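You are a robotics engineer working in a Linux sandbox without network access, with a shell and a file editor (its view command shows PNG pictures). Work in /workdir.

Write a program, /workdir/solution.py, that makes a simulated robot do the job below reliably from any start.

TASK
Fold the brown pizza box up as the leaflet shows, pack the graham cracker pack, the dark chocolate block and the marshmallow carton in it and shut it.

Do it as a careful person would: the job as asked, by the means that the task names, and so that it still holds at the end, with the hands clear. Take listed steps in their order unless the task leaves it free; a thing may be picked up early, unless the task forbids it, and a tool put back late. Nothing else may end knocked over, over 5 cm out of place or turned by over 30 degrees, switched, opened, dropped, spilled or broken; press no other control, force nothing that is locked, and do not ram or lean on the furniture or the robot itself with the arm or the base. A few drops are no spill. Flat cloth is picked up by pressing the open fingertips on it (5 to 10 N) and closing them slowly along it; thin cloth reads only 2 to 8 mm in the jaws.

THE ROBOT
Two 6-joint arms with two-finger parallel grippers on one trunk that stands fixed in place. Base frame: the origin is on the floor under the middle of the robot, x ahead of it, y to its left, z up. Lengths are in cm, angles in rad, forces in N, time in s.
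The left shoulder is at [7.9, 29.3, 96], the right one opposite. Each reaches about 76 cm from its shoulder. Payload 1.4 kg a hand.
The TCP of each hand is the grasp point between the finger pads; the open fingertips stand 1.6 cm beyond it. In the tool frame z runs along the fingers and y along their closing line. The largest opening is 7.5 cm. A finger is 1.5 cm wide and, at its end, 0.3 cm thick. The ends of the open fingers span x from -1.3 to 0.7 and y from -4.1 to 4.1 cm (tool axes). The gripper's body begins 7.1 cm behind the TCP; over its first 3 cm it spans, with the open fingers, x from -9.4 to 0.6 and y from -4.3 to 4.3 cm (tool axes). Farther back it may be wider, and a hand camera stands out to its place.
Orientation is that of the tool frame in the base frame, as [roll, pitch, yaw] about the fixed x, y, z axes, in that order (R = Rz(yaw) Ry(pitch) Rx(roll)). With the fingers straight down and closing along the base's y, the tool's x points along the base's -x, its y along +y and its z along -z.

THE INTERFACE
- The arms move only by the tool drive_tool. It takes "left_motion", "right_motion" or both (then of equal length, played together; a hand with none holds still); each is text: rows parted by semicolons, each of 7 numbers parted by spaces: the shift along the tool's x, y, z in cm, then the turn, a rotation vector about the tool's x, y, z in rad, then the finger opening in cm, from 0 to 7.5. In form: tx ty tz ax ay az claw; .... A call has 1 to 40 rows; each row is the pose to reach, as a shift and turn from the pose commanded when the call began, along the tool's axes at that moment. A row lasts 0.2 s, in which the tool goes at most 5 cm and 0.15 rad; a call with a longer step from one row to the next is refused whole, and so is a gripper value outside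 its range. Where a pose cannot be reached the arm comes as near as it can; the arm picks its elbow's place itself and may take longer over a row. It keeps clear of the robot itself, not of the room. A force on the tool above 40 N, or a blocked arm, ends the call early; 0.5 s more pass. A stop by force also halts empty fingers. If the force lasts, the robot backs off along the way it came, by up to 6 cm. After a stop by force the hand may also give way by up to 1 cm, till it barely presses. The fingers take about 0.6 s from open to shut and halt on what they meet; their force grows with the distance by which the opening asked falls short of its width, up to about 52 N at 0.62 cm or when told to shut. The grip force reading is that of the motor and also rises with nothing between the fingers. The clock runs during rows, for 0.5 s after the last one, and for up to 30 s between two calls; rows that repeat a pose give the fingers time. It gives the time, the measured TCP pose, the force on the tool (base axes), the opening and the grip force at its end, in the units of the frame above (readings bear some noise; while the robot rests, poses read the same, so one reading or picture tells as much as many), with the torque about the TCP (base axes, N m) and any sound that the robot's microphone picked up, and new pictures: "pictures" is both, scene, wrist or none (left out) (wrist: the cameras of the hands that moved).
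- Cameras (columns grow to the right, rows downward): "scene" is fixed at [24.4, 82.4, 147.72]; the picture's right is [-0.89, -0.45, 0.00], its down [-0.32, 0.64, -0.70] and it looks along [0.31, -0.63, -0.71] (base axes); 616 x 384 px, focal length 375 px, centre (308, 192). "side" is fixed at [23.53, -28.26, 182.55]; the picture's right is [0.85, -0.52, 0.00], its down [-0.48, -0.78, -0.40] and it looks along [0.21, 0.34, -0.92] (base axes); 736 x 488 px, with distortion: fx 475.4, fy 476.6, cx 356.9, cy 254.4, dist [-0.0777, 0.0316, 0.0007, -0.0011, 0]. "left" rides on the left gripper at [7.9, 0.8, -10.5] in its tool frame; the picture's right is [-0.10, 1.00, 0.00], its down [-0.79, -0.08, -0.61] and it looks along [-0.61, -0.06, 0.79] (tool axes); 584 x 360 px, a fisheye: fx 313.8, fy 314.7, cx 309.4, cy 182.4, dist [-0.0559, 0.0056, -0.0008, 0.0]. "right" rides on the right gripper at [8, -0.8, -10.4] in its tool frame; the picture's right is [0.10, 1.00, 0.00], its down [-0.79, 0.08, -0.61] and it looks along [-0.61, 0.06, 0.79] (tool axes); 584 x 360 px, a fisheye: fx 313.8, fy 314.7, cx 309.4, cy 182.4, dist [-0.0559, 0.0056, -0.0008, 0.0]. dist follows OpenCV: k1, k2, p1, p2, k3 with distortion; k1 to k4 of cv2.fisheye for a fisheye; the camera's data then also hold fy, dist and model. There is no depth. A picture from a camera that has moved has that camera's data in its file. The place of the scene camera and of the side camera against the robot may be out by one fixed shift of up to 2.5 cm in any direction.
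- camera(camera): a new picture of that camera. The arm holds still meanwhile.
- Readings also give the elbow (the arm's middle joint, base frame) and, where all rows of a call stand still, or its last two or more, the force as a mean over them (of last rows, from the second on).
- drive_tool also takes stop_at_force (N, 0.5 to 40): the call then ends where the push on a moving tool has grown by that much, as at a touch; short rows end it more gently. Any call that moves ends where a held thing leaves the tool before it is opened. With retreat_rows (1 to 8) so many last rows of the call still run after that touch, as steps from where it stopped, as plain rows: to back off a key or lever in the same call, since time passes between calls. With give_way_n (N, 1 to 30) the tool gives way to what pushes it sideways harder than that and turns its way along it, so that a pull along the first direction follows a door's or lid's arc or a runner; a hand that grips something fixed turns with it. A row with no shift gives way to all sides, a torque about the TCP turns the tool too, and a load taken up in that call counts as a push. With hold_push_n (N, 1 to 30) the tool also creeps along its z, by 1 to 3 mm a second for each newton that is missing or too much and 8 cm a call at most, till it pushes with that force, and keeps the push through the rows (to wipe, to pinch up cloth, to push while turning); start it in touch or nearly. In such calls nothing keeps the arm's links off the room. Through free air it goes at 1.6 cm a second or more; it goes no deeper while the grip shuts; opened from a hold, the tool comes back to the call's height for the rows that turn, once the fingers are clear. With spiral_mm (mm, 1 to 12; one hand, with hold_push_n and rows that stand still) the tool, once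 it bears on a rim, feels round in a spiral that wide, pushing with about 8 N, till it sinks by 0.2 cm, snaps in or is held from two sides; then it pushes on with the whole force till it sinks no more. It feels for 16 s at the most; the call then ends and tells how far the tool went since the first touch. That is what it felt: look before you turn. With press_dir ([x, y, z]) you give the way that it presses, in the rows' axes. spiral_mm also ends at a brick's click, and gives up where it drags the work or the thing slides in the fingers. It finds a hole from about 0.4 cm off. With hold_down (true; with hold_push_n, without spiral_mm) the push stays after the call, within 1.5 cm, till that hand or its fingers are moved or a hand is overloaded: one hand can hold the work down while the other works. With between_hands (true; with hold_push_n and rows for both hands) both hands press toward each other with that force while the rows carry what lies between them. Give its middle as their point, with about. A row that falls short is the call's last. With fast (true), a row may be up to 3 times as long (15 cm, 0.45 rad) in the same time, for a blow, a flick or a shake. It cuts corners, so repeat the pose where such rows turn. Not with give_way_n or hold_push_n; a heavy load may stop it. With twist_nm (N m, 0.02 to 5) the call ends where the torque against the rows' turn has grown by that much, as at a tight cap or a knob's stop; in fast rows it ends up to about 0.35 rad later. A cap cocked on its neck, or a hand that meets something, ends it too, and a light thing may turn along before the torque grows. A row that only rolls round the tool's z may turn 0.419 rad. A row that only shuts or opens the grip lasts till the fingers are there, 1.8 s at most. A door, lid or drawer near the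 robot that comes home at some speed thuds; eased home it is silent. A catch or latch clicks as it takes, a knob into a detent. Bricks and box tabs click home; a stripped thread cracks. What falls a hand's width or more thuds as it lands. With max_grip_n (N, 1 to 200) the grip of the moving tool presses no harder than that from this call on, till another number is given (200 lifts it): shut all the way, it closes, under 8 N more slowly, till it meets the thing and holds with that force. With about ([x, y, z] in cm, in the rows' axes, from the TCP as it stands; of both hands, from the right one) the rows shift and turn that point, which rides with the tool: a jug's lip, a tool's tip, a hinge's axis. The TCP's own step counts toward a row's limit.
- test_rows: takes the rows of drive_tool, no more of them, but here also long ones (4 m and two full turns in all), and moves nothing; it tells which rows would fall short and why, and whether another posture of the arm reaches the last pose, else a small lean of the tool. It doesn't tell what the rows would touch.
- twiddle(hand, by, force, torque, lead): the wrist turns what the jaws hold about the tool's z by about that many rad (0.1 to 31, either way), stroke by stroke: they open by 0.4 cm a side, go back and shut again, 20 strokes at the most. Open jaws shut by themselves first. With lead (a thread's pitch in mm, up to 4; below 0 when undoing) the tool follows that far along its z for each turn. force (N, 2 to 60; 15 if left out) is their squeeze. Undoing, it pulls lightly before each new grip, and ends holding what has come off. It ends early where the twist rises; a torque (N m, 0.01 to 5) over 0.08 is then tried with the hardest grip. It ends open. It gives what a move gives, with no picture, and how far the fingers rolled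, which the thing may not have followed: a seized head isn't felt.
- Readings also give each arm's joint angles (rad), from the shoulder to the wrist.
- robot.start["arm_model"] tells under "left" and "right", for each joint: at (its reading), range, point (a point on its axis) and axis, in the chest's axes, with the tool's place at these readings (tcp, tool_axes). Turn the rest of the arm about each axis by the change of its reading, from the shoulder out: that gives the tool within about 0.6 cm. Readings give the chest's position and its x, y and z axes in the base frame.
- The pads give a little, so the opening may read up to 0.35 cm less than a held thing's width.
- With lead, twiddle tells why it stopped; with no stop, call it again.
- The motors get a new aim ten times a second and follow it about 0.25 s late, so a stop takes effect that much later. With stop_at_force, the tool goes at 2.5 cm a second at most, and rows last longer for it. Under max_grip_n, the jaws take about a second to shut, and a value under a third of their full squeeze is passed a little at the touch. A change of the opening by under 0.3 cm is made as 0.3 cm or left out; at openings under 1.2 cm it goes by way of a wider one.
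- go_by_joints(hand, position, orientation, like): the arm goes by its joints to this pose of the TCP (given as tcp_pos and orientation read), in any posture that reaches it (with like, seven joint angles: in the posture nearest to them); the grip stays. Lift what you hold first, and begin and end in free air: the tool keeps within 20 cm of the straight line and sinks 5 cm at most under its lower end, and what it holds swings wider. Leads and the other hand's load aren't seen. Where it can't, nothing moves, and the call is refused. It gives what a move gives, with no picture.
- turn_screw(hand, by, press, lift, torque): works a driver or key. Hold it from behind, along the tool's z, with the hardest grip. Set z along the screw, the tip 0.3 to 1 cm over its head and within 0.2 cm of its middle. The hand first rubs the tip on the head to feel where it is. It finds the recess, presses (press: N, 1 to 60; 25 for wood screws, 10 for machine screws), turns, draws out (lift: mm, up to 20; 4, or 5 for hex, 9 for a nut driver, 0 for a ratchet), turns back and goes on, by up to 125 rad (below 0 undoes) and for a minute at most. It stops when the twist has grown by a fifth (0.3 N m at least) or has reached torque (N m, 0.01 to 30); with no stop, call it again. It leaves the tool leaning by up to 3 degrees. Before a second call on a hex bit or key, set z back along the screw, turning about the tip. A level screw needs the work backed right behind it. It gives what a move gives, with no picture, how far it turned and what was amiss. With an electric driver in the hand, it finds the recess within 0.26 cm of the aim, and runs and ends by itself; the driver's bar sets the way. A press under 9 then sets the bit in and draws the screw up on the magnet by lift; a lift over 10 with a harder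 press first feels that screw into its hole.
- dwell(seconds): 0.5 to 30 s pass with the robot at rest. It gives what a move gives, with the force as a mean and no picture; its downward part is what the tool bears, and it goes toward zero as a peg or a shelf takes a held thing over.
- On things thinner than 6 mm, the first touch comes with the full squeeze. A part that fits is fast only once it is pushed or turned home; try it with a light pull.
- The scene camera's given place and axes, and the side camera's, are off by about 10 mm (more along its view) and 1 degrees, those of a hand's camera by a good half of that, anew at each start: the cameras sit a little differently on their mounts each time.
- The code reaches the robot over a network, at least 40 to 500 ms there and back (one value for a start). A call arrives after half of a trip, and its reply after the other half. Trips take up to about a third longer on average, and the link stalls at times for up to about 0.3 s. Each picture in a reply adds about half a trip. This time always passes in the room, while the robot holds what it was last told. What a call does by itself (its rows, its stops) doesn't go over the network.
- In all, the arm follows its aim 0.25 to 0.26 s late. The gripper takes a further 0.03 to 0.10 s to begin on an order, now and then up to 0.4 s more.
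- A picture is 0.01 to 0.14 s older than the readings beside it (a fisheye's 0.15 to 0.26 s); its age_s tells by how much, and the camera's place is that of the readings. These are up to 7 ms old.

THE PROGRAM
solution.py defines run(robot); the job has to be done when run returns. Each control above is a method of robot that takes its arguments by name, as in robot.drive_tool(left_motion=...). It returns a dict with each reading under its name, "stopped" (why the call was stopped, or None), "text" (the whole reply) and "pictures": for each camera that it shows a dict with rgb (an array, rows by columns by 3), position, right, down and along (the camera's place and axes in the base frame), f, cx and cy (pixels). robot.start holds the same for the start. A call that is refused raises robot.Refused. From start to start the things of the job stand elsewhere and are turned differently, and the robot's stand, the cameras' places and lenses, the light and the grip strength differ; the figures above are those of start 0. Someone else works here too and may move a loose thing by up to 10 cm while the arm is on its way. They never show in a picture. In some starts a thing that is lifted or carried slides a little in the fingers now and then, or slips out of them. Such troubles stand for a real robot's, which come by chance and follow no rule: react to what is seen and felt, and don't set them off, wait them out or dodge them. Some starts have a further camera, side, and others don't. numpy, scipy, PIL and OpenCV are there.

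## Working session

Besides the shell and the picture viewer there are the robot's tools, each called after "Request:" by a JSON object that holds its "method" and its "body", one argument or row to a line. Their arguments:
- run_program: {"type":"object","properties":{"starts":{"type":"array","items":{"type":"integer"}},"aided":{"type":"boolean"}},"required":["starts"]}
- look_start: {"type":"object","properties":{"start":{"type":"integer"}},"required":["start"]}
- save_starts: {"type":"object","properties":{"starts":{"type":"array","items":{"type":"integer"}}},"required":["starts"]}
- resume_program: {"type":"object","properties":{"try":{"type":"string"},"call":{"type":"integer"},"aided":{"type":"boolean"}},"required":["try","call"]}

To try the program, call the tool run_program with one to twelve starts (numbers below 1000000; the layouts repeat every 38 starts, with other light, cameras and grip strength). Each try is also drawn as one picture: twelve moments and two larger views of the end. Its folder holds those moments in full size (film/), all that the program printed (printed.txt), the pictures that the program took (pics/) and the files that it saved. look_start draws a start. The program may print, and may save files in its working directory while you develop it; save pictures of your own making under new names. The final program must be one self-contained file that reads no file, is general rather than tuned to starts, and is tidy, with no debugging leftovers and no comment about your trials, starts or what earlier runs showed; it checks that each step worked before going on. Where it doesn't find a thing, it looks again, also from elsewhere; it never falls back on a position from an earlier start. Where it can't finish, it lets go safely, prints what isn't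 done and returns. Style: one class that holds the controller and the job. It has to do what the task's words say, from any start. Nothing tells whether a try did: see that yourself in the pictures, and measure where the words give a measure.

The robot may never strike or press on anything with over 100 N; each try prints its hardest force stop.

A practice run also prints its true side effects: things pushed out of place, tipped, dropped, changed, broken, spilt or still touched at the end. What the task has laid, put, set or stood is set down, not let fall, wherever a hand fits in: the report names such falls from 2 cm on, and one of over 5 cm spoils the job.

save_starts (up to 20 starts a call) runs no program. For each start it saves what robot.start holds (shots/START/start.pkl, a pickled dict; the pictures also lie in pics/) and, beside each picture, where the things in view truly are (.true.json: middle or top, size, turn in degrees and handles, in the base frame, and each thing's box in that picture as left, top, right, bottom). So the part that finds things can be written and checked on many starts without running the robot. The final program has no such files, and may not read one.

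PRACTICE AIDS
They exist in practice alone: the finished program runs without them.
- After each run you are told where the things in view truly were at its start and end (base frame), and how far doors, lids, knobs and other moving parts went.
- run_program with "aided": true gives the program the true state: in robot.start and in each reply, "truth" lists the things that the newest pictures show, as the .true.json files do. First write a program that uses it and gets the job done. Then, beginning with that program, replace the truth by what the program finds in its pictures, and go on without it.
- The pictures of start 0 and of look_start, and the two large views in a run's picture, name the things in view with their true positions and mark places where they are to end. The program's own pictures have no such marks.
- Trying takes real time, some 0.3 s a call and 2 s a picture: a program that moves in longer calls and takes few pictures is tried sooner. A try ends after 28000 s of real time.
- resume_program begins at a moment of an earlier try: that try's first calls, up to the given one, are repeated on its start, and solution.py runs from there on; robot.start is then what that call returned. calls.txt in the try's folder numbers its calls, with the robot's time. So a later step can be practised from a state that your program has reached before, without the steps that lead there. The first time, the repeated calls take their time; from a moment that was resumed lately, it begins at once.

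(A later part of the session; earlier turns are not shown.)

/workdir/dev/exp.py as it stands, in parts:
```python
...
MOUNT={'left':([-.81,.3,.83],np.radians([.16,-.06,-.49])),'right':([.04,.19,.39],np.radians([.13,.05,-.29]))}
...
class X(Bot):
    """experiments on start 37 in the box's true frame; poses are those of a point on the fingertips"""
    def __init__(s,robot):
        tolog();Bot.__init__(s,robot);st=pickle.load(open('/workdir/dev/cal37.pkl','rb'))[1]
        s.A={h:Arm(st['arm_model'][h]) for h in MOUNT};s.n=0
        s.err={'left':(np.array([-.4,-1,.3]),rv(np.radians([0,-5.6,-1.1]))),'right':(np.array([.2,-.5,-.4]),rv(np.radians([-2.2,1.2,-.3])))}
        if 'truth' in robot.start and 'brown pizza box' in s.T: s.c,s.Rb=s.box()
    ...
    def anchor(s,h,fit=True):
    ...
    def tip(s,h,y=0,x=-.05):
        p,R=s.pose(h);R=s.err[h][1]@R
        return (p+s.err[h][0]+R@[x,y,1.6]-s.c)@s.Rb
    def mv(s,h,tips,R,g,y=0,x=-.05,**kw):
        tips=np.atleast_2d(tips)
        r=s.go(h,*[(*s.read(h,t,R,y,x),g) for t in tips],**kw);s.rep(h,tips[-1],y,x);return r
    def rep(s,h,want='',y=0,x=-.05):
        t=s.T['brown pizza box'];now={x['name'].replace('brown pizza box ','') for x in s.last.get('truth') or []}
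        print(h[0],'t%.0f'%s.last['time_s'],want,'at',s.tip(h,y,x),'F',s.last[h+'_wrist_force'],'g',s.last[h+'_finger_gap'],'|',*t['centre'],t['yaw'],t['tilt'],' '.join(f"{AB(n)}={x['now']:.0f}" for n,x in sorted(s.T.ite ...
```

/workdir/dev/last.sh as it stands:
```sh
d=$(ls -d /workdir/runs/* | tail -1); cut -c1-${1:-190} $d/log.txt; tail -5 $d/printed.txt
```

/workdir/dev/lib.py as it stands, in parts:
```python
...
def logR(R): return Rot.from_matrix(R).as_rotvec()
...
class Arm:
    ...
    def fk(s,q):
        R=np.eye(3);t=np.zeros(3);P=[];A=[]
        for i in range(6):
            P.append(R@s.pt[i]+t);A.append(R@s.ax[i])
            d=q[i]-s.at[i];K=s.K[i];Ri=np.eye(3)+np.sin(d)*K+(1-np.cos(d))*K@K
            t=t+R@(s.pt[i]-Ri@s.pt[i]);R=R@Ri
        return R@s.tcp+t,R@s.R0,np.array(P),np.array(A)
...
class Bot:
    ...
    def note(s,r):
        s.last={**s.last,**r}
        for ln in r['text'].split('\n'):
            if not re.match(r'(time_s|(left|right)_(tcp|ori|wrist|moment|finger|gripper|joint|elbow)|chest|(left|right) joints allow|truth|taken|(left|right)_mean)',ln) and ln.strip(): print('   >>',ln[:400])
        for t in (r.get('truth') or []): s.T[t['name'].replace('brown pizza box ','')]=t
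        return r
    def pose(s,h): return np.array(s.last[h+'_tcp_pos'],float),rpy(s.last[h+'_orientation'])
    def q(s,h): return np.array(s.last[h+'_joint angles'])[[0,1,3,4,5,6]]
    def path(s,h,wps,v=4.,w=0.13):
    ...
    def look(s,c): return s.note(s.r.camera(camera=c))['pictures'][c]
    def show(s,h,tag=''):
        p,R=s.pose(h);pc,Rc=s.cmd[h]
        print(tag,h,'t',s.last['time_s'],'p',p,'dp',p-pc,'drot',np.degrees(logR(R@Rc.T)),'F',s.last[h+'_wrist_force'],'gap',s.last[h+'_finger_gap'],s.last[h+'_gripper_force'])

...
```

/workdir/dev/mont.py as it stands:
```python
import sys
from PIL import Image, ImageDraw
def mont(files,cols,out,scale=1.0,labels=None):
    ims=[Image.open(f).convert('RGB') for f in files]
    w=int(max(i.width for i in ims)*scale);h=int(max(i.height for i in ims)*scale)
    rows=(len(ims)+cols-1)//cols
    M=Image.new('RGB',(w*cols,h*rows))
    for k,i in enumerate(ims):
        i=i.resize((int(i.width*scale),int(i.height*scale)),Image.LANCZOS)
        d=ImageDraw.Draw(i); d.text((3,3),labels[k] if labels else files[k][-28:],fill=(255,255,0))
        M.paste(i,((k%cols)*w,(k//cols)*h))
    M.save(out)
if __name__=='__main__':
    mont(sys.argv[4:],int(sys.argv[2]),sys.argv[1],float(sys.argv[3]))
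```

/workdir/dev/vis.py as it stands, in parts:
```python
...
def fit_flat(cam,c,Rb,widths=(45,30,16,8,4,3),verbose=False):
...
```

Request:
{"method": "run_program", "body": {
  "starts": [37],
  "aided": true
}}

```text
start 37: the program ran to its end; ended at 80 s after 38 calls; force stops 0; side effects: snack box is still touched; picture: runs/010_start37/film.png
truly, at the start (base frame, cm): brown pizza box middle [46.6, 2.2, 74.1], turned 2.0 degrees; graham cracker pack middle [22.1, -27.0, 75.1], turned -92.0 degrees; brown pizza box inside top [46.6, 2.4, 74.3], turned 2.0 degrees; dark chocolate block middle [40.6, -22.0, 74.8], turned -162.0 degrees; marshmallow carton middle [40.9, -37.2, 75.3], turned -142.0 degrees; brown pizza box left side middle [35.2, 1.8, 74.1], turned to -0.0 degrees (shut 90.0, open 0.0); brown pizza box left front ear middle [35.6, -9.9, 74.1], turned to -0.0 degrees (shut 90.0, open 0.0); brown pizza box left back ear middle [34.9, 13.6, 74.1], turned to 0.0 degrees (shut 90.0, open 0.0); brown pizza box front wall middle [47.0, -9.7, 74.1], turned to -0.0 degrees (shut 90.0, open 0.0); brown pizza box wall top middle [47.1, -12.8, 74.1], turned to -0.0 degrees (shut 90.0, open 0.0); brown pizza box inner wall middle [47.2, -15.9, 74.1], turned to -0.0 degrees (shut 90.0, open 0.0); brown pizza box back wall middle [46.3, 14.1, 74.1], turned to -0.0 degrees (shut 90.0, open 0.0); brown pizza box left lid wing middle [35.6, 25.5, 74.1], turned to 0.0 degrees (shut 90.0, open 0.0); brown pizza box right side middle [58.1, 2.5, 74.1], turned to -0.0 degrees (shut 90.0, open 0.0); brown pizza box right front ear middle [58.4, -9.2, 74.1], turned to -0.0 degrees (shut 90.0, open 0.0); brown pizza box lid middle [46.0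, 25.5, 74.1], turned to 0.0 degrees (shut 90.0, open 0.0)
truly, at the end (base frame, cm): brown pizza box middle [49.2, 3.5, 74.1], turned 1.0 degrees; graham cracker pack middle [22.1, -27.0, 75.1], turned -92.0 degrees; brown pizza box inside top [49.2, 3.6, 74.3], turned 1.0 degrees; dark chocolate block middle [40.6, -22.0, 74.8], turned -162.0 degrees; marshmallow carton middle [40.9, -37.2, 75.3], turned -142.0 degrees; brown pizza box front wall middle [49.5, -8.5, 74.2], turned to 0.0 degrees (shut 90.0, open 0.0); brown pizza box left side middle [37.8, 3.2, 74.1], turned to -0.0 degrees (shut 90.0, open 0.0); brown pizza box wall top middle [49.6, -11.6, 74.2], turned to -0.0 degrees (shut 90.0, open 0.0); brown pizza box inner wall middle [49.7, -14.6, 74.2], turned to -0.0 degrees (shut 90.0, open 0.0); brown pizza box right front ear middle [60.9, -8.0, 74.2], turned to 0.0 degrees (shut 90.0, open 0.0); brown pizza box right side middle [60.6, 3.7, 74.2], turned to 0.0 degrees (shut 90.0, open 0.0); brown pizza box left front ear middle [38.1, -8.6, 74.2], turned to 0.0 degrees (shut 90.0, open 0.0); brown pizza box left back ear middle [37.5, 14.9, 74.2], turned to 0.0 degrees (shut 90.0, open 0.0); brown pizza box back wall middle [48.9, 15.4, 74.1], turned to -0.0 degrees (shut 90.0, open 0.0); brown pizza box right back ear middle [60.3, 15.5, 74.2], turned to 0.6 degrees (shut 90.0, open 0.0); brown pizza box left lid wing middle [38.3, 26.9, 74.2], turned to 0.0 degrees (shut 90.0, open 0.0)
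truly, parts that move: brown pizza box left side turns from 90 (shut) to 0 (open) degrees: -0 at the start, -0 to -0 on the way, -0 at the end; brown pizza box left front ear turns from 90 (shut) to 0 (open) degrees: -0 at the start, -0 to -0 on the way, 0 at the end; brown pizza box left back ear turns from 90 (shut) to 0 (open) degrees: 0 at the start, 0 to 0 on the way, 0 at the end; brown pizza box front wall turns from 90 (shut) to 0 (open) degrees: -0 at the start, -0 to -0 on the way, 0 at the end; brown pizza box wall top turns from 90 (shut) to 0 (open) degrees: -0 at the start, -0 to -0 on the way, -0 at the end; brown pizza box inner wall turns from 90 (shut) to 0 (open) degrees: -0 at the start, -0 to -0 on the way, -0 at the end; brown pizza box back wall turns from 90 (shut) to 0 (open) degrees: -0 at the start, -0 to -0 on the way, -0 at the end; brown pizza box left lid wing turns from 90 (shut) to 0 (open) degrees: 0 at the start, 0 to 0 on the way, 0 at the end
```

```bash
cd /workdir; bash dev/last.sh
```

```text
l t4 [-16   4   5] at [-15.99   3.9    5.1 ] F [0.7, -0.8, 1.6] g 4.0 | 46.6 2.2 74.1 2.0 0 
anchor left 132 0.16 [-0.75 -1.5   0.48] [-1.84 -3.95 -1.69]
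r t7 [ 2 -7  4] at [ 1.89 -6.91  4.17] F [-0.3, 0.7, 1.0] g 0.0 | 46.6 2.2 74.1 2.0 0 
anchor right 169 0.11 [ 0.06 -0.63 -0.32] [-1.13  1.64 -0.52]
r t12 [ 2 -7 -3] at [ 2.81 -6.43  0.6 ] F [-5.8, -3.7, 13.0] g 0.0 | 47.3 2.7 74.1 3.0 0 
l t14 [-15.3   0.    1. ] at [-15.36   0.24   1.04] F [-0.6, 3.5, 1.5] g 4.0 | 47.3 2.7 74.1 3.0 0 
anchor left 72 0.19 [-0.7  -1.53  0.32] [-1.52 -3.84 -1.34]
l t17 [-14.7   0.   -0.2] at [-15.18  -0.03   0.25] F [-2.1, 0.9, 3.5] g 4.02 | 47.3 2.7 74.1 3.0 0 
r t18  at [ 1.99 -6.93  0.59] F [-5.5, -3.4, 13.6] g 0.0 | 47.3 2.7 74.1 3.0 0 
l t19 [-14.    0.   -0.2] at [-14.59  -0.07   0.25] F [-3.1, 0.2, 3.6] g 4.02 | 47.3 2.7 74.1 3.0 0 
r t21  at [ 2.   -6.92  0.59] F [-5.6, -3.6, 12.9] g 0.0 | 47.3 2.7 74.1 3.0 0 
l t22 [-13.3   0.   -0.2] at [-13.67  -0.08   0.22] F [-2.3, 1.0, 2.8] g 4.0 | 47.8 2.9 74.1 2.0 0 
r t24  at [ 2.35 -6.75  0.65] F [-4.9, -4.2, 11.8] g 0.0 | 47.8 2.9 74.1 2.0 0 
l t25 [-12.6   0.   -0.2] at [-13.1   -0.05   0.2 ] F [-2.8, 0.9, 3.1] g 4.0 | 48.3 3.2 74.1 2.0 0 
r t26  at [ 2.84 -6.52  0.67] F [-4.5, -3.2, 12.3] g 0.0 | 48.3 3.2 74.1 2.0 0 
l t29 [-12.4   0.    0.3] at [-13.42  -0.11   0.19] F [-2.5, -1.9, 1.7] g 4.02 | 49.0 3.4 74.1 2.0 0 
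r t30  at [ 2.51 -6.73  0.71] F [-3.9, -3.1, 8.9] g 0.0 | 49.0 3.4 74.1 2.0 0 
l t32 [-12.3   0.    0.6] at [-13.41   0.11   0.21] F [-2.1, 0.1, -0.2] g 4.02 | 49.0 3.4 74.1 2.0 0 rbe=1
r t33  at [ 2.52 -6.73  0.72] F [-4.2, -3.1, 10.9] g 0.0 | 49.0 3.4 74.1 2.0 0 rbe=1
l t34 [-12.2   0.    0.9] at [-13.39   0.19   0.22] F [-2.7, -1.3, -1.0] g 4.02 | 49.0 3.4 74.1 2.0 0 rbe=1
r t35  at [ 2.53 -6.73  0.72] F [-3.5, -3.0, 10.9] g 0.0 | 49.0 3.4 74.1 2.0 0 rbe=1
l t37 [-12.1   0.    1.3] at [-13.96   0.56   0.35] F [-4.1, -0.8, -1.0] g 4.03 | 49.2 3.4 74.1 1.0 0 rbe=1
r t39  at [ 1.92 -6.87  0.74] F [-2.0, -1.6, 9.7] g 0.0 | 49.2 3.4 74.1 1.0 0 rbe=1
l t40 [-12   0   2] at [-12.52   0.21   1.57] F [-0.3, -1.7, -3.7] g 4.0 | 49.2 3.4 74.1 1.0 0 rbe=1
l t42 [-11.5   0.    2.5] at [-11.91  -0.07   2.13] F [0.2, -0.2, -0.5] g 4.0 | 49.2 3.4 74.1 1.0 0 rbe=1
l t44 [-10   0   3] at [-10.11  -0.14   3.15] F [-1.2, 0.5, -0.5] g 4.0 | 49.2 3.4 74.1 1.0 0 rbe=1
   >> left hand out of reach, approached as far as the arm can: row 4 (row 4: the arm would meet the other arm; short by 0.4 cm and 0.0 rad)
l t46 [-8.5  0.   3. ] at [-10.03  -0.29   3.13] F [-1.2, 0.5, 0.2] g 4.0 | 49.2 3.4 74.1 1.0 0 rbe=1
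   >> left hand out of reach, approached as far as the arm can: row 2 (row 2: the arm would meet the other arm; short by 0.4 cm and 0.0 rad)
l t47 [-7  0  3] at [-10.03  -0.29   3.13] F [-1.7, 1.6, 0.5] g 4.0 | 49.2 3.4 74.1 1.0 0 rbe=1
   >> left hand out of reach, approached as far as the arm can: row 2 (row 2: the arm would meet the other arm; short by 0.4 cm and 0.0 rad)
l t48 [-6.   0.   2.5] at [-10.03  -0.29   3.13] F [-0.6, 1.1, 0.9] g 4.0 | 49.2 3.4 74.1 1.0 0 rbe=1
l t53 [-10   0   3] at [-13.92  -0.27   3.32] F [0.9, -1.6, -0.3] g 4.0 | 49.2 3.4 74.1 1.0 0 rbe=1
l t57 [-13   0   3] at [-16.83  -0.29   3.32] F [0.0, -0.9, -0.8] g 4.0 | 49.2 3.4 74.1 1.0 0 rbe=1
r t59  at [ 1.86 -6.82  0.74] F [-3.2, -2.0, 10.9] g 0.0 | 49.2 3.4 74.1 1.0 0 rbe=1
l t59  at [-15.08  -0.25   4.31] F [1.4, -0.7, -1.3] g 4.0 | 49.2 3.5 74.1 1.0 0 rbe=1
```

```bash
cd /workdir; cat > solution.py <<'E'
import sys
sys.path.insert(0,'/workdir/dev')
from exp import *
def run(robot):
    b=X(robot);h='left'
    R=lambda a:Ry(a)@Rz(-90)@DOWN
    b.mv(h,[(-7.4,0,8),(-7.4,0,3)],R(-2),7.3,3.65);b.anchor(h)
    b.mv(h,(-7.4,0,1.2),R(-2),7.3,3.65);b.anchor(h)
    for a,g,z in ((-2,7.3,-1.5),(-2,6.9,-1.5),(-2,6.5,-1.5),(2,6.5,-1.5),(5,6.2,-1.5),(10,6.2,-1.5),(15,5.9,-1.5),(20,5.5,-1.5),(20,4.5,-1.5),(20,3.5,-1.5),(20,2.5,-1.5),(20,1.5,-1.5),(20,7,-1.5)):
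        b.mv(h,(-7.4,0,z),R(a),g,g/2,v=.4,w=.02);print('    ',a,g,'outer',b.tip(h,-g/2),b.last[h+'_gripper_force'])
        if (a,g) in((-2,6.5),(10,6.2),(20,4.5),(20,1.5)): b.anchor(h,False)
    b.note(robot.dwell(seconds=20));b.look('side');b.rep('left')
E
```

```text
(no output)
```

Request:
{"method": "run_program", "body": {
  "starts": [37],
  "aided": true
}}

```text
start 37: the program ran to its end; ended at 49 s after 23 calls; force stops 0; side effects: snack box is still touched; picture: runs/011_start37/film.png
truly, at the start (base frame, cm): brown pizza box middle [46.6, 2.2, 74.1], turned 2.0 degrees; graham cracker pack middle [22.1, -27.0, 75.1], turned -92.0 degrees; brown pizza box inside top [46.6, 2.4, 74.3], turned 2.0 degrees; dark chocolate block middle [40.6, -22.0, 74.8], turned -162.0 degrees; marshmallow carton middle [40.9, -37.2, 75.3], turned -142.0 degrees; brown pizza box left side middle [35.2, 1.8, 74.1], turned to -0.0 degrees (shut 90.0, open 0.0); brown pizza box left front ear middle [35.6, -9.9, 74.1], turned to -0.0 degrees (shut 90.0, open 0.0); brown pizza box left back ear middle [34.9, 13.6, 74.1], turned to 0.0 degrees (shut 90.0, open 0.0); brown pizza box front wall middle [47.0, -9.7, 74.1], turned to -0.0 degrees (shut 90.0, open 0.0); brown pizza box wall top middle [47.1, -12.8, 74.1], turned to -0.0 degrees (shut 90.0, open 0.0); brown pizza box inner wall middle [47.2, -15.9, 74.1], turned to -0.0 degrees (shut 90.0, open 0.0); brown pizza box back wall middle [46.3, 14.1, 74.1], turned to -0.0 degrees (shut 90.0, open 0.0); brown pizza box left lid wing middle [35.6, 25.5, 74.1], turned to 0.0 degrees (shut 90.0, open 0.0); brown pizza box right side middle [58.1, 2.5, 74.1], turned to -0.0 degrees (shut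 90.0, open 0.0); brown pizza box right front ear middle [58.4, -9.2, 74.1], turned to -0.0 degrees (shut 90.0, open 0.0); brown pizza box lid middle [46.0, 25.5, 74.1], turned to 0.0 degrees (shut 90.0, open 0.0)
truly, at the end (base frame, cm): brown pizza box middle [46.2, 2.1, 74.1], turned 1.0 degrees; graham cracker pack middle [22.1, -27.0, 75.1], turned -92.0 degrees; brown pizza box inside top [46.2, 2.3, 74.3], turned 1.0 degrees; dark chocolate block middle [40.6, -22.0, 74.8], turned -163.0 degrees; marshmallow carton middle [40.9, -37.2, 75.3], turned -142.0 degrees; brown pizza box left side middle [34.8, 1.9, 74.2], turned to 0.1 degrees (shut 90.0, open 0.0); brown pizza box left front ear middle [35.1, -9.9, 74.2], turned to 0.0 degrees (shut 90.0, open 0.0); brown pizza box left back ear middle [34.5, 13.6, 74.2], turned to 0.0 degrees (shut 90.0, open 0.0); brown pizza box front wall middle [46.5, -9.8, 74.2], turned to 0.0 degrees (shut 90.0, open 0.0); brown pizza box back wall middle [45.9, 14.0, 74.1], turned to 0.0 degrees (shut 90.0, open 0.0); brown pizza box wall top middle [46.6, -12.9, 74.2], turned to -0.0 degrees (shut 90.0, open 0.0); brown pizza box inner wall middle [46.6, -15.9, 74.2], turned to 0.0 degrees (shut 90.0, open 0.0); brown pizza box right side middle [57.6, 2.4, 74.2], turned to 0.0 degrees (shut 90.0, open 0.0); brown pizza box left lid wing middle [35.3, 25.5, 74.2], turned to 0.0 degrees (shut 90.0, open 0.0); brown pizza box right front ear middle [57.9, -9.4, 74.2], turned to 0.0 degrees (shut 90.0, open 0.0); brown pizza box right back ear middle [57.3, 14.1, 74.2], turned to 0.0 degrees (shut 90.0, open 0.0)
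truly, parts that move: brown pizza box left side turns from 90 (shut) to 0 (open) degrees: -0 at the start, -0 to 7.2 on the way, 0.1 at the end; brown pizza box left front ear turns from 90 (shut) to 0 (open) degrees: -0 at the start, -0 to -0 on the way, 0 at the end; brown pizza box left back ear turns from 90 (shut) to 0 (open) degrees: 0 at the start, 0 to 0 on the way, 0 at the end; brown pizza box front wall turns from 90 (shut) to 0 (open) degrees: -0 at the start, -0 to -0 on the way, 0 at the end; brown pizza box wall top turns from 90 (shut) to 0 (open) degrees: -0 at the start, -0 to -0 on the way, -0 at the end; brown pizza box inner wall turns from 90 (shut) to 0 (open) degrees: -0 at the start, -0 to -0 on the way, 0 at the end; brown pizza box back wall turns from 90 (shut) to 0 (open) degrees: -0 at the start, -0 to -0 on the way, 0 at the end; brown pizza box left lid wing turns from 90 (shut) to 0 (open) degrees: 0 at the start, 0 to 0 on the way, 0 at the end
```

```bash
cd /workdir; bash dev/last.sh
```

```text
l t4 [-7.4  0.   3. ] at [-7.3  -0.05  3.27] F [3.9, -4.3, -0.4] g 7.5 | 46.6 2.2 74.1 2.0 0 
anchor left 82 0.20 [-0.11 -1.43  0.22] [-0.45 -4.29 -2.61]
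l t5 [-7.4  0.   1.2] at [-7.42 -0.15  1.22] F [5.3, -4.4, -1.1] g 7.5 | 46.6 2.2 74.1 2.0 0 
anchor left 59 0.15 [-0.02 -1.28  0.16] [-0.65 -4.32 -2.31]
l t8 [-7.4  0.  -1.5] at [-7.31 -0.06  0.81] F [-3.1, 2.8, 11.7] g 7.5 | 46.6 2.2 74.2 2.0 0 
     -2 7.3 outer [-14.6   -0.09   0.55] 0.1
l t9 [-7.4  0.  -1.5] at [-7.29  0.03  0.81] F [-1.5, 1.8, 10.1] g 6.9 | 46.5 2.2 74.1 2.0 0 
     -2 6.9 outer [-14.18  -0.01   0.57] 0.3
l t11 [-7.4  0.  -1.5] at [-7.45  0.03  0.82] F [-2.4, 1.1, 9.5] g 6.54 | 46.6 2.2 74.1 2.0 0 
     -2 6.5 outer [-13.95   0.     0.56] 2.1
l t13 [-7.4  0.  -1.5] at [-7.47 -0.02  0.94] F [-4.2, 2.1, 7.7] g 6.53 | 46.6 2.2 74.1 2.0 0 ls=3
     2 6.5 outer [-13.97  -0.06   1.04] 1.3
l t14 [-7.4  0.  -1.5] at [-7.66 -0.05  1.03] F [-5.3, 2.3, 10.3] g 6.29 | 46.7 2.2 74.1 2.0 0 ls=7
     5 6.2 outer [-13.83  -0.1    1.53] 2.8
l t16 [-7.4  0.  -1.5] at [-7.6  -0.1   1.24] F [-3.3, 1.0, 10.4] g 6.21 | 46.7 2.2 74.1 2.0 0 
     10 6.2 outer [-13.71  -0.15   2.29] 0.0
l t18 [-7.4  0.  -1.5] at [-7.71 -0.19  1.4 ] F [-3.6, 1.6, 9.8] g 5.86 | 46.6 2.2 74.1 2.0 0 
     15 5.9 outer [-13.41  -0.26   2.91] 0.0
l t20 [-7.4  0.  -1.5] at [-7.71 -0.27  1.58] F [-2.9, 0.6, 9.7] g 5.52 | 46.6 2.2 74.1 2.0 0 
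     20 5.5 outer [-12.89  -0.34   3.43] 0.1
l t21 [-7.4  0.  -1.5] at [-7.81 -0.34  1.61] F [-2.6, 0.9, 9.7] g 4.51 | 46.5 2.1 74.1 2.0 0 
     20 4.5 outer [-12.03  -0.4    3.17] 0.0
l t23 [-7.4  0.  -1.5] at [-7.73 -0.29  1.64] F [0.7, -2.2, 9.4] g 3.47 | 46.4 2.1 74.1 2.0 0 
     20 3.5 outer [-11.02  -0.32   2.83] 0.1
l t24 [-7.4  0.  -1.5] at [-7.83 -0.41  1.64] F [-5.7, 2.4, 10.0] g 2.51 | 46.3 2.1 74.1 1.0 0 
     20 2.5 outer [-10.18  -0.43   2.52] 0.1
l t25 [-7.4  0.  -1.5] at [-7.9  -0.47  1.65] F [1.9, -4.5, 10.7] g 1.47 | 46.2 2.1 74.1 1.0 0 
     20 1.5 outer [-9.3  -0.49  2.18] 0.2
l t28 [-7.4  0.  -1.5] at [-7.83 -0.28  1.61] F [-2.8, 0.9, 9.9] g 6.94 | 46.2 2.1 74.1 1.0 0 
     20 7 outer [-14.37  -0.39   4.1 ] 0.0
l t49  at [-11.1   -0.32   2.84] F [-1.9, 0.3, 10.7] g 6.94 | 46.2 2.1 74.1 1.0 0 
```

```bash
cd /workdir; d=$(ls -d runs/* | tail -1); python3 dev/mont.py view/a.png 2 1 $d/o0[3456].png
```

```text
(no output)
```

View /workdir/view/a.png

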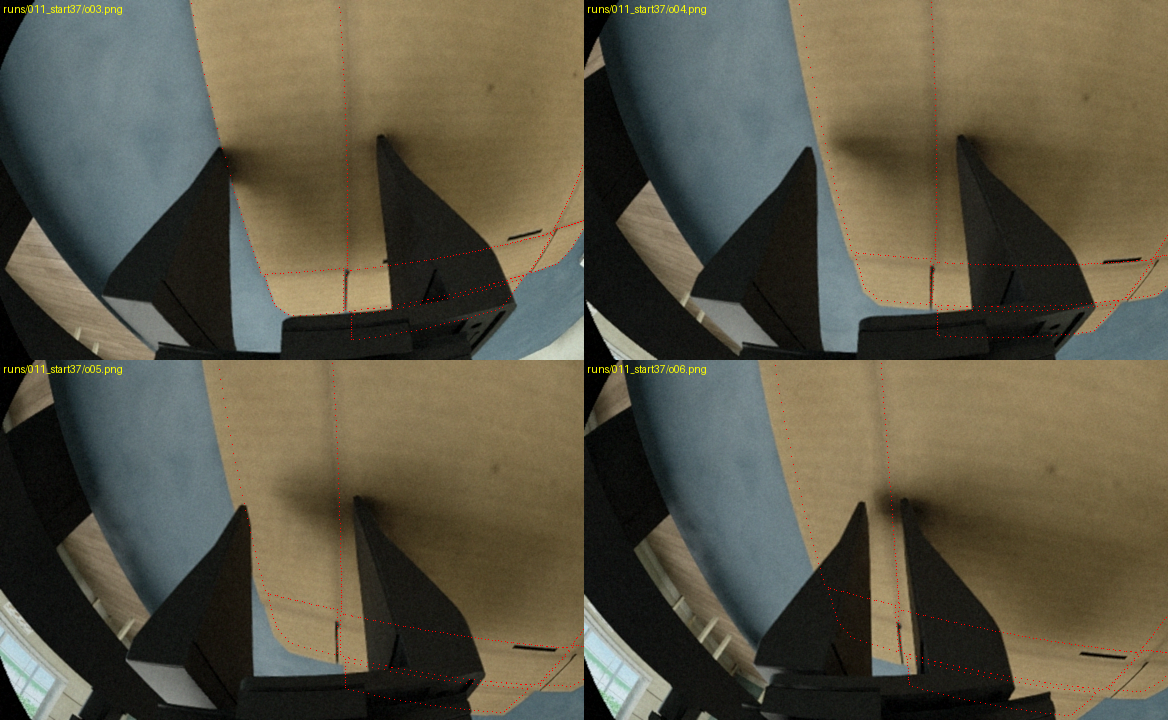

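```bash
cd /workdir; cat > dev/t8.py <<'E'
import sys; sys.path.insert(0,'dev')
from vis import *
from scipy.optimize import minimize
data,st=pickle.load(open('dev/cal37.pkl','rb'))
np.set_printoptions(precision=3,suppress=True,linewidth=200)
Z=np.zeros((3,3));I=np.eye(3);sets=[]
for h in('left','right'):
    A=Arm(st['arm_model'][h]);D=[d for d in data if d['h']==h and d['n']>90 and d['mad']<.3]
    J=[];B=[];ys=[];qs=[];ps=[];Rs=[];ws=[]
    for d in D:
        p,R=d['pose'];_,_,P,Ax=A.fk(d['q']);Jv=np.cross(Ax,p-P).T;Jw=Ax.T
        J.append(np.r_[Jv,20*Jw]);B.append([np.r_[I,Z],np.r_[R,Z],np.r_[Z,20*R],np.r_[Z,20*I]])
        ys.append(np.r_[d['dp'],20*logR(d['dR'])]);qs.append(d['q']);ps.append(p);Rs.append(R.ravel());ws.append(P[3])
    sets.append(dict(J=np.vstack(J),B=[np.vstack([b[k] for b in B]) for k in range(4)],y=np.concatenate(ys),q=np.array(qs),p=np.array(ps),R=np.array(Rs),w=np.array(ws)))
rbf=lambda a,l:np.exp(-.5*(((a[:,None]-a[None])/l)**2).reshape(len(a),len(a),-1).sum(-1))
one=np.ones((6,6))
def K(x,S,mode):
    s=np.exp(x);J=S['J'];q=S['q']
    Km=sum(s[k]**2*b@b.T for k,b in enumerate(S['B']))+s[4]**2*J@J.T+np.kron(np.eye(len(q)),np.diag([s[5]**2]*3+[s[6]**2]*3))
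    D=np.diag([s[7]**2]*3+[s[8]**2]*3)
    if mode=='own': Km=Km+sum((s[7] if j<3 else s[8])**2*np.outer(J[:,j],J[:,j])*np.kron(rbf(q[:,j],s[9]),one) for j in range(6))*.01
    if mode=='allq': Km=Km+sum((s[7] if j<3 else s[8])**2*np.outer(J[:,j],J[:,j])*np.kron(rbf(q,s[9]*np.array([1,1,1,1,1,s[10]])),one) for j in range(6))*.01
    if mode=='cartq': Km=Km+np.kron(rbf(q,s[9]*np.array([1,1,1,1,1,s[10]])),D)
    if mode=='cart': Km=Km+np.kron(rbf(S['p'],30*s[9])*rbf(S['R'],s[10]),D)
    if mode=='wrist': Km=Km+np.kron(rbf(S['w'],30*s[9])*rbf(S['R'],s[10]),D)
    return Km
for mode in('own','allq','cartq','cart','wrist'):
    def nll(x):
        t=0
        for S in sets:
            Km=K(x,S,mode);t+=S['y']@np.linalg.solve(Km,S['y'])+np.linalg.slogdet(Km)[1]
        return t
    x=np.log([.5,.5,.01,.01,.03,.1,.1,.3,.3,.7,2]);r=minimize(nll,x,method='L-BFGS-B',bounds=[(-6,4)]*11);x=r.x
    print(mode,round(r.fun,1),np.exp(x))
    for S in sets:
        Ki=np.linalg.inv(K(x,S,mode));a=Ki@S['y']
        r=np.array([np.linalg.solve(Ki[i:i+6,i:i+6],a[i:i+6]) for i in range(0,len(a),6)]);print('   ',r.std(0))
E
python3 dev/t8.py
```

```text
own -558.3 [1.042 0.469 0.005 0.009 0.029 0.196 0.112 0.149 0.002 0.364 2.   ]
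    [0.364 0.25  0.454 0.228 0.243 0.106]
    [0.232 0.198 0.123 0.057 0.177 0.087]
allq -525.2 [ 1.052  0.513  0.005  0.002  0.029  0.196  0.115  0.082  0.036  0.647 54.598]
    [0.369 0.248 0.476 0.228 0.257 0.115]
    [0.256 0.206 0.114 0.06  0.178 0.086]
cartq -534.4 [0.99  0.488 0.003 0.012 0.03  0.002 0.028 0.335 0.187 0.493 1.269]
    [0.35  0.174 0.389 0.205 0.231 0.077]
    [0.276 0.226 0.139 0.052 0.202 0.08 ]
cart -523.2 [0.964 0.486 0.003 0.011 0.03  0.022 0.002 0.297 0.182 0.239 0.711]
    [0.335 0.204 0.384 0.197 0.247 0.054]
    [0.248 0.169 0.133 0.045 0.189 0.073]
wrist -535.1 [0.997 0.5   0.003 0.011 0.028 0.002 0.002 0.307 0.184 0.273 0.853]
    [0.342 0.206 0.383 0.199 0.243 0.073]
    [0.243 0.184 0.13  0.052 0.184 0.071]
```

```bash
cd /workdir; cat > solution.py <<'E'
import sys
sys.path.insert(0,'/workdir/dev')
from exp import *
def run(robot):
    b=X(robot);h='left';A=b.A[h];out=[]
    b.go('right',([30,-48,92],DOWN))
    p0=np.array([44,6,88.]);R0=Ry(8)@DOWN;b.go(h,(p0,R0));q0,e=A.ik(p0,R0,b.q(h));print(q0,e)
    for j,(lo,hi) in enumerate(((-.3,.3),(-.3,.2),(-.3,.3),(-.4,.2),(-.3,.3),(-1.2,1.2))):
        seq=list(np.linspace(0,hi,4))+list(np.linspace(hi,lo,7))[1:]+list(np.linspace(lo,0,4))[1:]
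        for a in seq:
            q=q0.copy();q[j]+=a;p,R,_,_=A.fk(q)
            if p[2]<78 or p[0]>56: continue
            b.go(h,(p,R),(None,None,None,2),pictures='wrist')
            out.append(dict(h=h,j=j,a=a,cam=b.last['pictures'][h],pose=b.pose(h),q=b.q(h),g=b.last[h+'_finger_gap'],cmd=b.cmd[h],F=b.last[h+'_wrist_force']))
    pickle.dump((out,robot.start),open('out.pkl','wb'))
E
cat > dev/t9.py <<'E'
import sys,glob; sys.path.insert(0,'dev')
from exp import *
out,st=pickle.load(open(sorted(glob.glob('runs/*/out.pkl'))[-1],'rb'))
t=st['truth'][0];c=np.array([*t['centre'][:2],74.]);Rb=Rz(t['yaw']);A=Arm(st['arm_model']['left']);m,w=MOUNT['left'];data=[]
for o in out:
    cam=o['cam'];cm,res,tgt,cov=fit_flat(cam,c,Rb);p,R=o['pose']
    ax=lambda c:np.array([c[k] for k in('right','down','along')]).T
    u,_,v=np.linalg.svd(ax(cm)@ax(cam).T);dR=u@v;Rt=dR@R@rv(w).T;pt=cm['position']-Rt@(R.T@(cam['position']-p)+m)
    _,_,P,Ax=A.fk(o['q']);q1,e=A.ik(pt+A.fk(o['q'])[0]-p,Rt,o['q'],margin=-1)
    print(o['j'],'%.2f'%o['q'][o['j']],np.isfinite(res).sum(),pt-p,np.degrees(logR(Rt@R.T)).round(1),np.degrees(q1-o['q']).round(1))
    data.append(dict(o,cm=cm,dR=dR,dp=cm['position']+dR@(p-cam['position'])-p,n=np.isfinite(res).sum(),mad=np.nanmedian(np.abs(res)),cam={k:v for k,v in cam.items() if k!='rgb'}))
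pickle.dump(data,open('dev/sweep37.pkl','wb'))
E
```

```text
(no output)
```

Request:
{"method": "run_program", "body": {
  "starts": [37],
  "aided": true
}}

```text
start 37: the program ran to its end; ended at 129 s after 78 calls; force stops 0; side effects: none; picture: runs/012_start37/film.png
truly, at the start (base frame, cm): brown pizza box middle [46.6, 2.2, 74.1], turned 2.0 degrees; graham cracker pack middle [22.1, -27.0, 75.1], turned -92.0 degrees; brown pizza box inside top [46.6, 2.4, 74.3], turned 2.0 degrees; dark chocolate block middle [40.6, -22.0, 74.8], turned -162.0 degrees; marshmallow carton middle [40.9, -37.2, 75.3], turned -142.0 degrees; brown pizza box left side middle [35.2, 1.8, 74.1], turned to -0.0 degrees (shut 90.0, open 0.0); brown pizza box left front ear middle [35.6, -9.9, 74.1], turned to -0.0 degrees (shut 90.0, open 0.0); brown pizza box left back ear middle [34.9, 13.6, 74.1], turned to 0.0 degrees (shut 90.0, open 0.0); brown pizza box front wall middle [47.0, -9.7, 74.1], turned to -0.0 degrees (shut 90.0, open 0.0); brown pizza box wall top middle [47.1, -12.8, 74.1], turned to -0.0 degrees (shut 90.0, open 0.0); brown pizza box inner wall middle [47.2, -15.9, 74.1], turned to -0.0 degrees (shut 90.0, open 0.0); brown pizza box back wall middle [46.3, 14.1, 74.1], turned to -0.0 degrees (shut 90.0, open 0.0); brown pizza box left lid wing middle [35.6, 25.5, 74.1], turned to 0.0 degrees (shut 90.0, open 0.0); brown pizza box right side middle [58.1, 2.5, 74.1], turned to -0.0 degrees (shut 90.0, open 0.0); brown pizza box right front ear middle [58.4, -9.2, 74.1], turned to -0.0 degrees (shut 90.0, open 0.0); brown pizza box lid middle [46.0, 25.5, 74.1], turned to 0.0 degrees (shut 90.0, open 0.0)
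truly, at the end (base frame, cm): brown pizza box middle [46.6, 2.2, 74.1], turned 2.0 degrees; graham cracker pack middle [22.1, -27.0, 75.1], turned -92.0 degrees; brown pizza box inside top [46.6, 2.4, 74.3], turned 2.0 degrees; dark chocolate block middle [40.6, -22.0, 74.8], turned -162.0 degrees; marshmallow carton middle [40.9, -37.2, 75.3], turned -142.0 degrees; brown pizza box right side middle [58.1, 2.5, 74.1], turned to -0.0 degrees (shut 90.0, open 0.0); brown pizza box front wall middle [47.0, -9.7, 74.1], turned to -0.0 degrees (shut 90.0, open 0.0); brown pizza box left side middle [35.2, 1.8, 74.1], turned to -0.0 degrees (shut 90.0, open 0.0); brown pizza box back wall middle [46.3, 14.1, 74.1], turned to -0.0 degrees (shut 90.0, open 0.0); brown pizza box wall top middle [47.1, -12.8, 74.1], turned to -0.0 degrees (shut 90.0, open 0.0); brown pizza box right front ear middle [58.4, -9.2, 74.1], turned to -0.0 degrees (shut 90.0, open 0.0); brown pizza box right back ear middle [57.7, 14.3, 74.1], turned to 0.0 degrees (shut 90.0, open 0.0); brown pizza box left front ear middle [35.6, -9.9, 74.1], turned to -0.0 degrees (shut 90.0, open 0.0); brown pizza box inner wall middle [47.2, -15.9, 74.1], turned to -0.0 degrees (shut 90.0, open 0.0); brown pizza box left back ear middle [34.9, 13.6, 74.1], turned to 0.0 degrees (shut 90.0, open 0.0); leaflet middle [72.5, 8.0, 87.3], turned -83.0 degrees
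truly, parts that move: brown pizza box left side turns from 90 (shut) to 0 (open) degrees: -0 at the start, -0 to -0 on the way, -0 at the end; brown pizza box left front ear turns from 90 (shut) to 0 (open) degrees: -0 at the start, -0 to -0 on the way, -0 at the end; brown pizza box left back ear turns from 90 (shut) to 0 (open) degrees: 0 at the start, 0 to 0 on the way, 0 at the end; brown pizza box front wall turns from 90 (shut) to 0 (open) degrees: -0 at the start, -0 to -0 on the way, -0 at the end; brown pizza box wall top turns from 90 (shut) to 0 (open) degrees: -0 at the start, -0 to -0 on the way, -0 at the end; brown pizza box inner wall turns from 90 (shut) to 0 (open) degrees: -0 at the start, -0 to -0 on the way, -0 at the end; brown pizza box back wall turns from 90 (shut) to 0 (open) degrees: -0 at the start, -0 to -0 on the way, -0 at the end; brown pizza box left lid wing turns from 90 (shut) to 0 (open) degrees: 0 at the start, 0 to 0 on the way, 0 at the end
```

```bash
cd /workdir; bash dev/last.sh; python3 dev/t9.py
```

```text
   >> left hand out of reach, approached as far as the arm can: row 5 (row 5: joint 4 at its end (1 is at the shoulder); short by 2.1 cm and 0.017 rad)
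[0.49 1.3  0.17 1.51 1.5  0.49] 5.765278961034854
0 0.52 128 [-0.38 -1.31 -0.09] [ 0.6 -5.5 -1.1] [ 2.6 -5.7 10.6 -9.4  3.6  0.6]
0 0.63 128 [-0.15 -0.72  0.12] [-0.9 -4.5 -1.9] [ 1.4 -5.2  9.4 -8.2  1.7 -0.9]
0 0.73 110 [-0.15 -0.8   0.2 ] [-1.5 -3.8 -2.4] [ 1.3 -4.6  8.1 -7.4  1.1 -1.4]
0 0.83 99 [-0.35 -1.06  0.38] [-1.6 -3.4 -2.2] [ 1.6 -3.5  5.8 -5.7  1.2 -1. ]
0 0.73 114 [-0.06 -0.75  0.09] [-1.5 -4.  -2.3] [ 1.2 -4.5  8.3 -7.6  1.3 -1.5]
0 0.62 127 [-0.13 -0.76  0.05] [-0.6 -4.6 -1.8] [ 1.5 -5.3  9.8 -8.5  2.1 -0.7]
0 0.52 130 [-0.18 -1.29 -0.15] [ 0.8 -5.  -1. ] [ 2.5 -4.3  8.2 -7.8  3.5  0.8]
0 0.41 143 [-0.29 -0.99 -0.09] [ 1.1 -5.4 -1.1] [ 2.3 -6.  11.2 -9.6  3.4  0.4]
0 0.31 154 [-0.31 -0.71  0.19] [ 1.5 -5.2 -1.2] [ 1.9 -6.9 12.2 -9.7  3.2  0.1]
0 0.21 150 [-0.52 -0.12  0.18] [ 1.5 -5.6 -1.6] [  1.2  -9.2  16.3 -12.3   2.6  -1. ]
0 0.32 154 [-0.38 -0.79  0.24] [ 1.4 -5.2 -1.4] [ 2.1 -7.  12.2 -9.8  3.2  0. ]
0 0.42 141 [-0.2  -0.47  0.18] [ 0.2 -4.8 -1.8] [ 1.4 -6.3 11.2 -9.1  2.1 -0.9]
0 0.53 129 [-0.18 -0.33  0.13] [-0.8 -4.6 -2.3] [ 1.  -6.4 11.7 -9.5  1.3 -1.8]
1 0.99 129 [-0.42 -1.32 -0.08] [ 0.5 -5.6 -1.2] [ 2.7 -5.8 10.9 -9.6  3.6  0.6]
1 1.04 128 [-0.26 -0.75 -0.07] [-0.3 -4.9 -2. ] [ 1.7 -6.  11.2 -9.5  2.2 -0.6]
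1 1.11 120 [-0.3  -0.75 -0.3 ] [-0.5 -5.4 -2.1] [  1.8  -6.5  12.6 -11.    2.4  -0.6]
1 1.10 121 [-0.33 -0.79 -0.32] [-0.4 -5.4 -2. ] [  1.9  -6.7  13.  -11.2   2.5  -0.4]
1 1.03 129 [-0.2  -0.58 -0.02] [-0.4 -4.8 -2. ] [ 1.4 -6.  11.1 -9.4  1.9 -0.9]
1 0.94 132 [-0.3  -0.98 -0.14] [ 0.3 -5.7 -1.3] [  2.2  -6.3  12.  -10.4   3.3  -0.1]
1 0.86 130 [ 0.07 -0.14  0.43] [-0.8 -4.4 -1.9] [ 0.5 -5.8  9.9 -8.3  0.9 -1.9]
1 0.78 119 [-0.46 -1.31  0.07] [ 0.8 -6.  -0.9] [  3.   -6.4  11.8 -10.1   4.4   0.2]
1 0.70 95 [-0.47 -2.29  0.15] [ 2.1 -6.   0. ] [ 4.6 -3.4  6.4 -7.   6.7  1.5]
1 0.79 120 [-0.52 -1.46  0.26] [ 0.7 -6.6 -1. ] [  3.2  -6.8  12.1 -10.5   4.7   0.3]
1 0.89 132 [-0.03 -0.18  0.37] [-1.  -4.4 -2.3] [ 0.6 -6.2 10.8 -8.8  0.8 -2. ]
1 0.99 132 [-0.2  -0.4   0.13] [-0.7 -4.7 -2.3] [ 1.1 -6.6 11.9 -9.7  1.5 -1.5]
2 0.74 132 [-0.19 -0.33  0.14] [-0.8 -4.7 -2.3] [ 1.  -6.7 12.2 -9.9  1.4 -1.7]
2 0.74 129 [-0.26 -0.83 -0.24] [-0.4 -5.1 -2.1] [  1.8  -6.2  11.9 -10.2   2.2  -0.6]
2 0.75 126 [-0.17 -0.66 -0.46] [-0.9 -5.  -2.5] [  1.5  -6.4  12.4 -10.8   1.7  -1.1]
2 0.81 121 [-0.27 -0.7  -0.54] [-0.8 -5.1 -2.2] [  1.7  -6.2  11.9 -10.6   2.   -0.3]
2 0.77 126 [-0.05 -0.28 -0.25] [-1.  -4.4 -2.5] [ 0.9 -5.8 10.8 -9.3  1.3 -1.6]
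2 0.75 130 [-0.31 -0.73 -0.38] [-0.3 -4.9 -2. ] [  1.7  -6.3  12.2 -10.4   2.1  -0.7]
2 0.73 128 [-0.4  -1.37 -0.13] [ 0.6 -5.5 -1.1] [ 2.7 -5.7 10.7 -9.4  3.7  0.9]
2 0.76 128 [-0.08 -0.29  0.29] [-0.6 -4.6 -2. ] [ 0.8 -5.9 10.5 -8.7  1.3 -1.6]
2 0.80 114 [-0.35 -1.02  0.09] [ 0.6 -5.9 -1. ] [  2.3  -6.   11.3 -10.    3.8  -0. ]
2 0.85 88 [-0.21 -1.53  0.24] [ 1.5 -5.6 -0.1] [ 3.1 -3.5  6.5 -7.1  5.1  0.4]
2 0.81 113 [-0.41 -0.97  0.12] [ 0.5 -6.  -1.1] [  2.3  -6.2  11.6 -10.2   3.7  -0.4]
2 0.75 125 [-0.11 -0.29  0.34] [-0.7 -4.6 -2.1] [ 0.9 -6.2 10.9 -8.9  1.3 -1.7]
2 0.75 132 [-0.16 -0.3   0.14] [-0.8 -4.6 -2.4] [ 1.  -6.3 11.4 -9.3  1.4 -1.8]
3 1.21 133 [-0.17 -0.27  0.13] [-0.8 -4.6 -2.4] [ 0.9 -6.4 11.6 -9.4  1.3 -1.9]
3 1.28 136 [-0.33 -0.97 -0.18] [-0.1 -5.4 -1.8] [  2.1  -6.5  12.1 -10.4   2.7  -0.2]
3 1.35 142 [-0.47 -1.22 -0.37] [ 0.1 -5.8 -1.5] [  2.6  -6.7  12.6 -10.8   3.2   0.7]
3 1.43 145 [-0.25 -0.75 -0.37] [-0.6 -5.1 -2. ] [  1.8  -6.6  12.3 -10.4   2.1  -0.3]
3 1.32 137 [-0.33 -1.08 -0.15] [-0.1 -5.4 -1.8] [  2.2  -6.5  11.9 -10.2   2.7   0.1]
3 1.25 131 [-0.23 -0.36  0.09] [-0.9 -4.6 -2.3] [  1.   -7.1  13.1 -10.4   1.3  -1.6]
3 1.13 122 [-0.3  -0.27  0.29] [-0.8 -4.6 -2.4] [  0.9  -7.1  13.  -10.3   1.   -1.8]
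3 1.03 106 [-0.52 -0.8   0.12] [ 0.3 -5.9 -1.3] [  2.   -7.5  14.5 -11.9   3.3  -0.7]
3 0.94 86 [-0.25  0.    0.47] [-1.1 -4.7 -2.2] [  0.4  -7.3  13.9 -11.    0.3  -2.2]
3 0.96 93 [-0.4  -0.59  0.26] [ 0.1 -5.6 -1.5] [  1.6  -7.2  13.9 -11.4   2.6  -1.3]
3 1.07 120 [-0.26 -0.18  0.35] [-0.7 -4.7 -2.2] [  0.8  -7.1  13.  -10.3   1.2  -1.9]
3 1.22 131 [-0.13 -0.21  0.02] [-0.8 -4.7 -2.2] [  0.8  -6.8  12.7 -10.3   1.3  -1.7]
4 1.52 131 [-0.11 -0.23  0.12] [-0.8 -4.6 -2.3] [ 0.8 -6.7 12.2 -9.9  1.2 -1.8]
4 1.61 142 [-0.2  -0.48  0.17] [-0.5 -4.4 -2.1] [ 1.3 -6.4 11.6 -9.3  1.7 -1.2]
4 1.71 155 [-0.43 -1.24 -0.04] [ 0.6 -5.2 -1.2] [ 2.6 -6.1 11.8 -9.8  3.4  0.7]
4 1.81 157 [-0.33 -1.18  0.11] [ 0.6 -4.6 -1.2] [ 2.3 -4.9  9.2 -7.8  3.   0.6]
4 1.72 155 [-0.41 -1.18 -0.05] [ 0.6 -5.2 -1.2] [ 2.5 -6.  11.5 -9.5  3.5  0.6]
4 1.62 141 [-0.25 -0.65  0.14] [-0.2 -4.5 -1.9] [ 1.5 -6.3 11.5 -9.3  2.  -0.8]
4 1.52 129 [-0.36 -1.24 -0.1 ] [ 0.6 -5.5 -1.1] [ 2.5 -6.1 11.5 -9.8  3.5  0.7]
4 1.42 126 [-0.16 -0.18  0.04] [-0.9 -4.8 -2.3] [  0.8  -6.9  12.8 -10.2   1.3  -1.8]
4 1.32 111 [-0.15  0.03  0.09] [-1.  -4.8 -2.2] [ 0.6 -6.5 11.6 -9.2  1.1 -1.9]
4 1.22 101 [ 0.18  0.01 -0.16] [-1.5 -4.8 -2.6] [ 0.2 -5.1  9.7 -8.5  0.5 -2.6]
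4 1.32 111 [-0.17 -0.21  0.01] [-0.9 -5.  -2.1] [  0.9  -6.7  12.2 -10.    1.4  -1.6]
4 1.41 123 [-0.16 -0.27  0.04] [-0.9 -4.9 -2.2] [  0.9  -6.8  12.4 -10.1   1.4  -1.6]
4 1.51 131 [-0.16 -0.3   0.09] [-0.7 -4.6 -2.2] [ 1.  -6.7 12.3 -9.9  1.4 -1.4]
5 0.52 129 [-0.15 -0.25  0.1 ] [-0.8 -4.6 -2.2] [ 0.9 -6.7 12.3 -9.8  1.3 -1.6]
5 0.92 124 [-0.33 -0.94 -0.28] [ 0.5 -5.5 -1.2] [  2.1  -6.3  12.3 -10.6   3.2   0.1]
5 1.31 102 [-0.45 -0.68  0.07] [-0.  -4.9 -1.7] [ 1.6 -6.4 11.9 -9.8  2.4 -0.6]
5 1.72 179 [-0.56 -0.74  0.13] [-0.1 -4.9 -1.6] [  1.7  -6.6  12.4 -10.1   2.3  -0.5]
5 1.32 101 [-0.45 -0.69  0.03] [-0.  -5.  -1.6] [  1.7  -6.5  12.2 -10.    2.4  -0.5]
5 0.92 124 [-0.3  -1.01 -0.25] [ 0.5 -5.5 -1.2] [  2.2  -6.1  11.8 -10.2   3.5   0.3]
5 0.52 130 [-0.19 -0.43  0.1 ] [-0.6 -4.7 -2.1] [ 1.2 -6.5 11.9 -9.8  1.6 -1.4]
5 0.13 145 [ 0.   -0.42 -0.02] [-0.7 -4.9 -2. ] [  1.1  -6.6  12.3 -10.3   1.6  -1.3]
5 -0.28 141 [-0.16 -0.63  0.03] [-0.6 -5.3 -1.7] [  1.5  -7.2  13.6 -11.1   2.2  -0.6]
5 -0.68 142 [-0.3  -0.78  0.21] [-0.5 -5.6 -1.5] [  1.8  -7.7  14.3 -11.7   2.5  -0.3]
5 -0.29 142 [-0.19 -0.67  0.06] [-0.5 -5.4 -1.7] [  1.6  -7.4  14.  -11.3   2.2  -0.7]
5 0.11 147 [ 0.01 -0.44 -0.03] [-0.7 -4.9 -2. ] [  1.1  -6.7  12.5 -10.4   1.6  -1.3]
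5 0.52 133 [-0.18 -0.28  0.1 ] [-0.8 -4.7 -2.3] [  0.9  -6.9  12.6 -10.1   1.2  -1.7]
```

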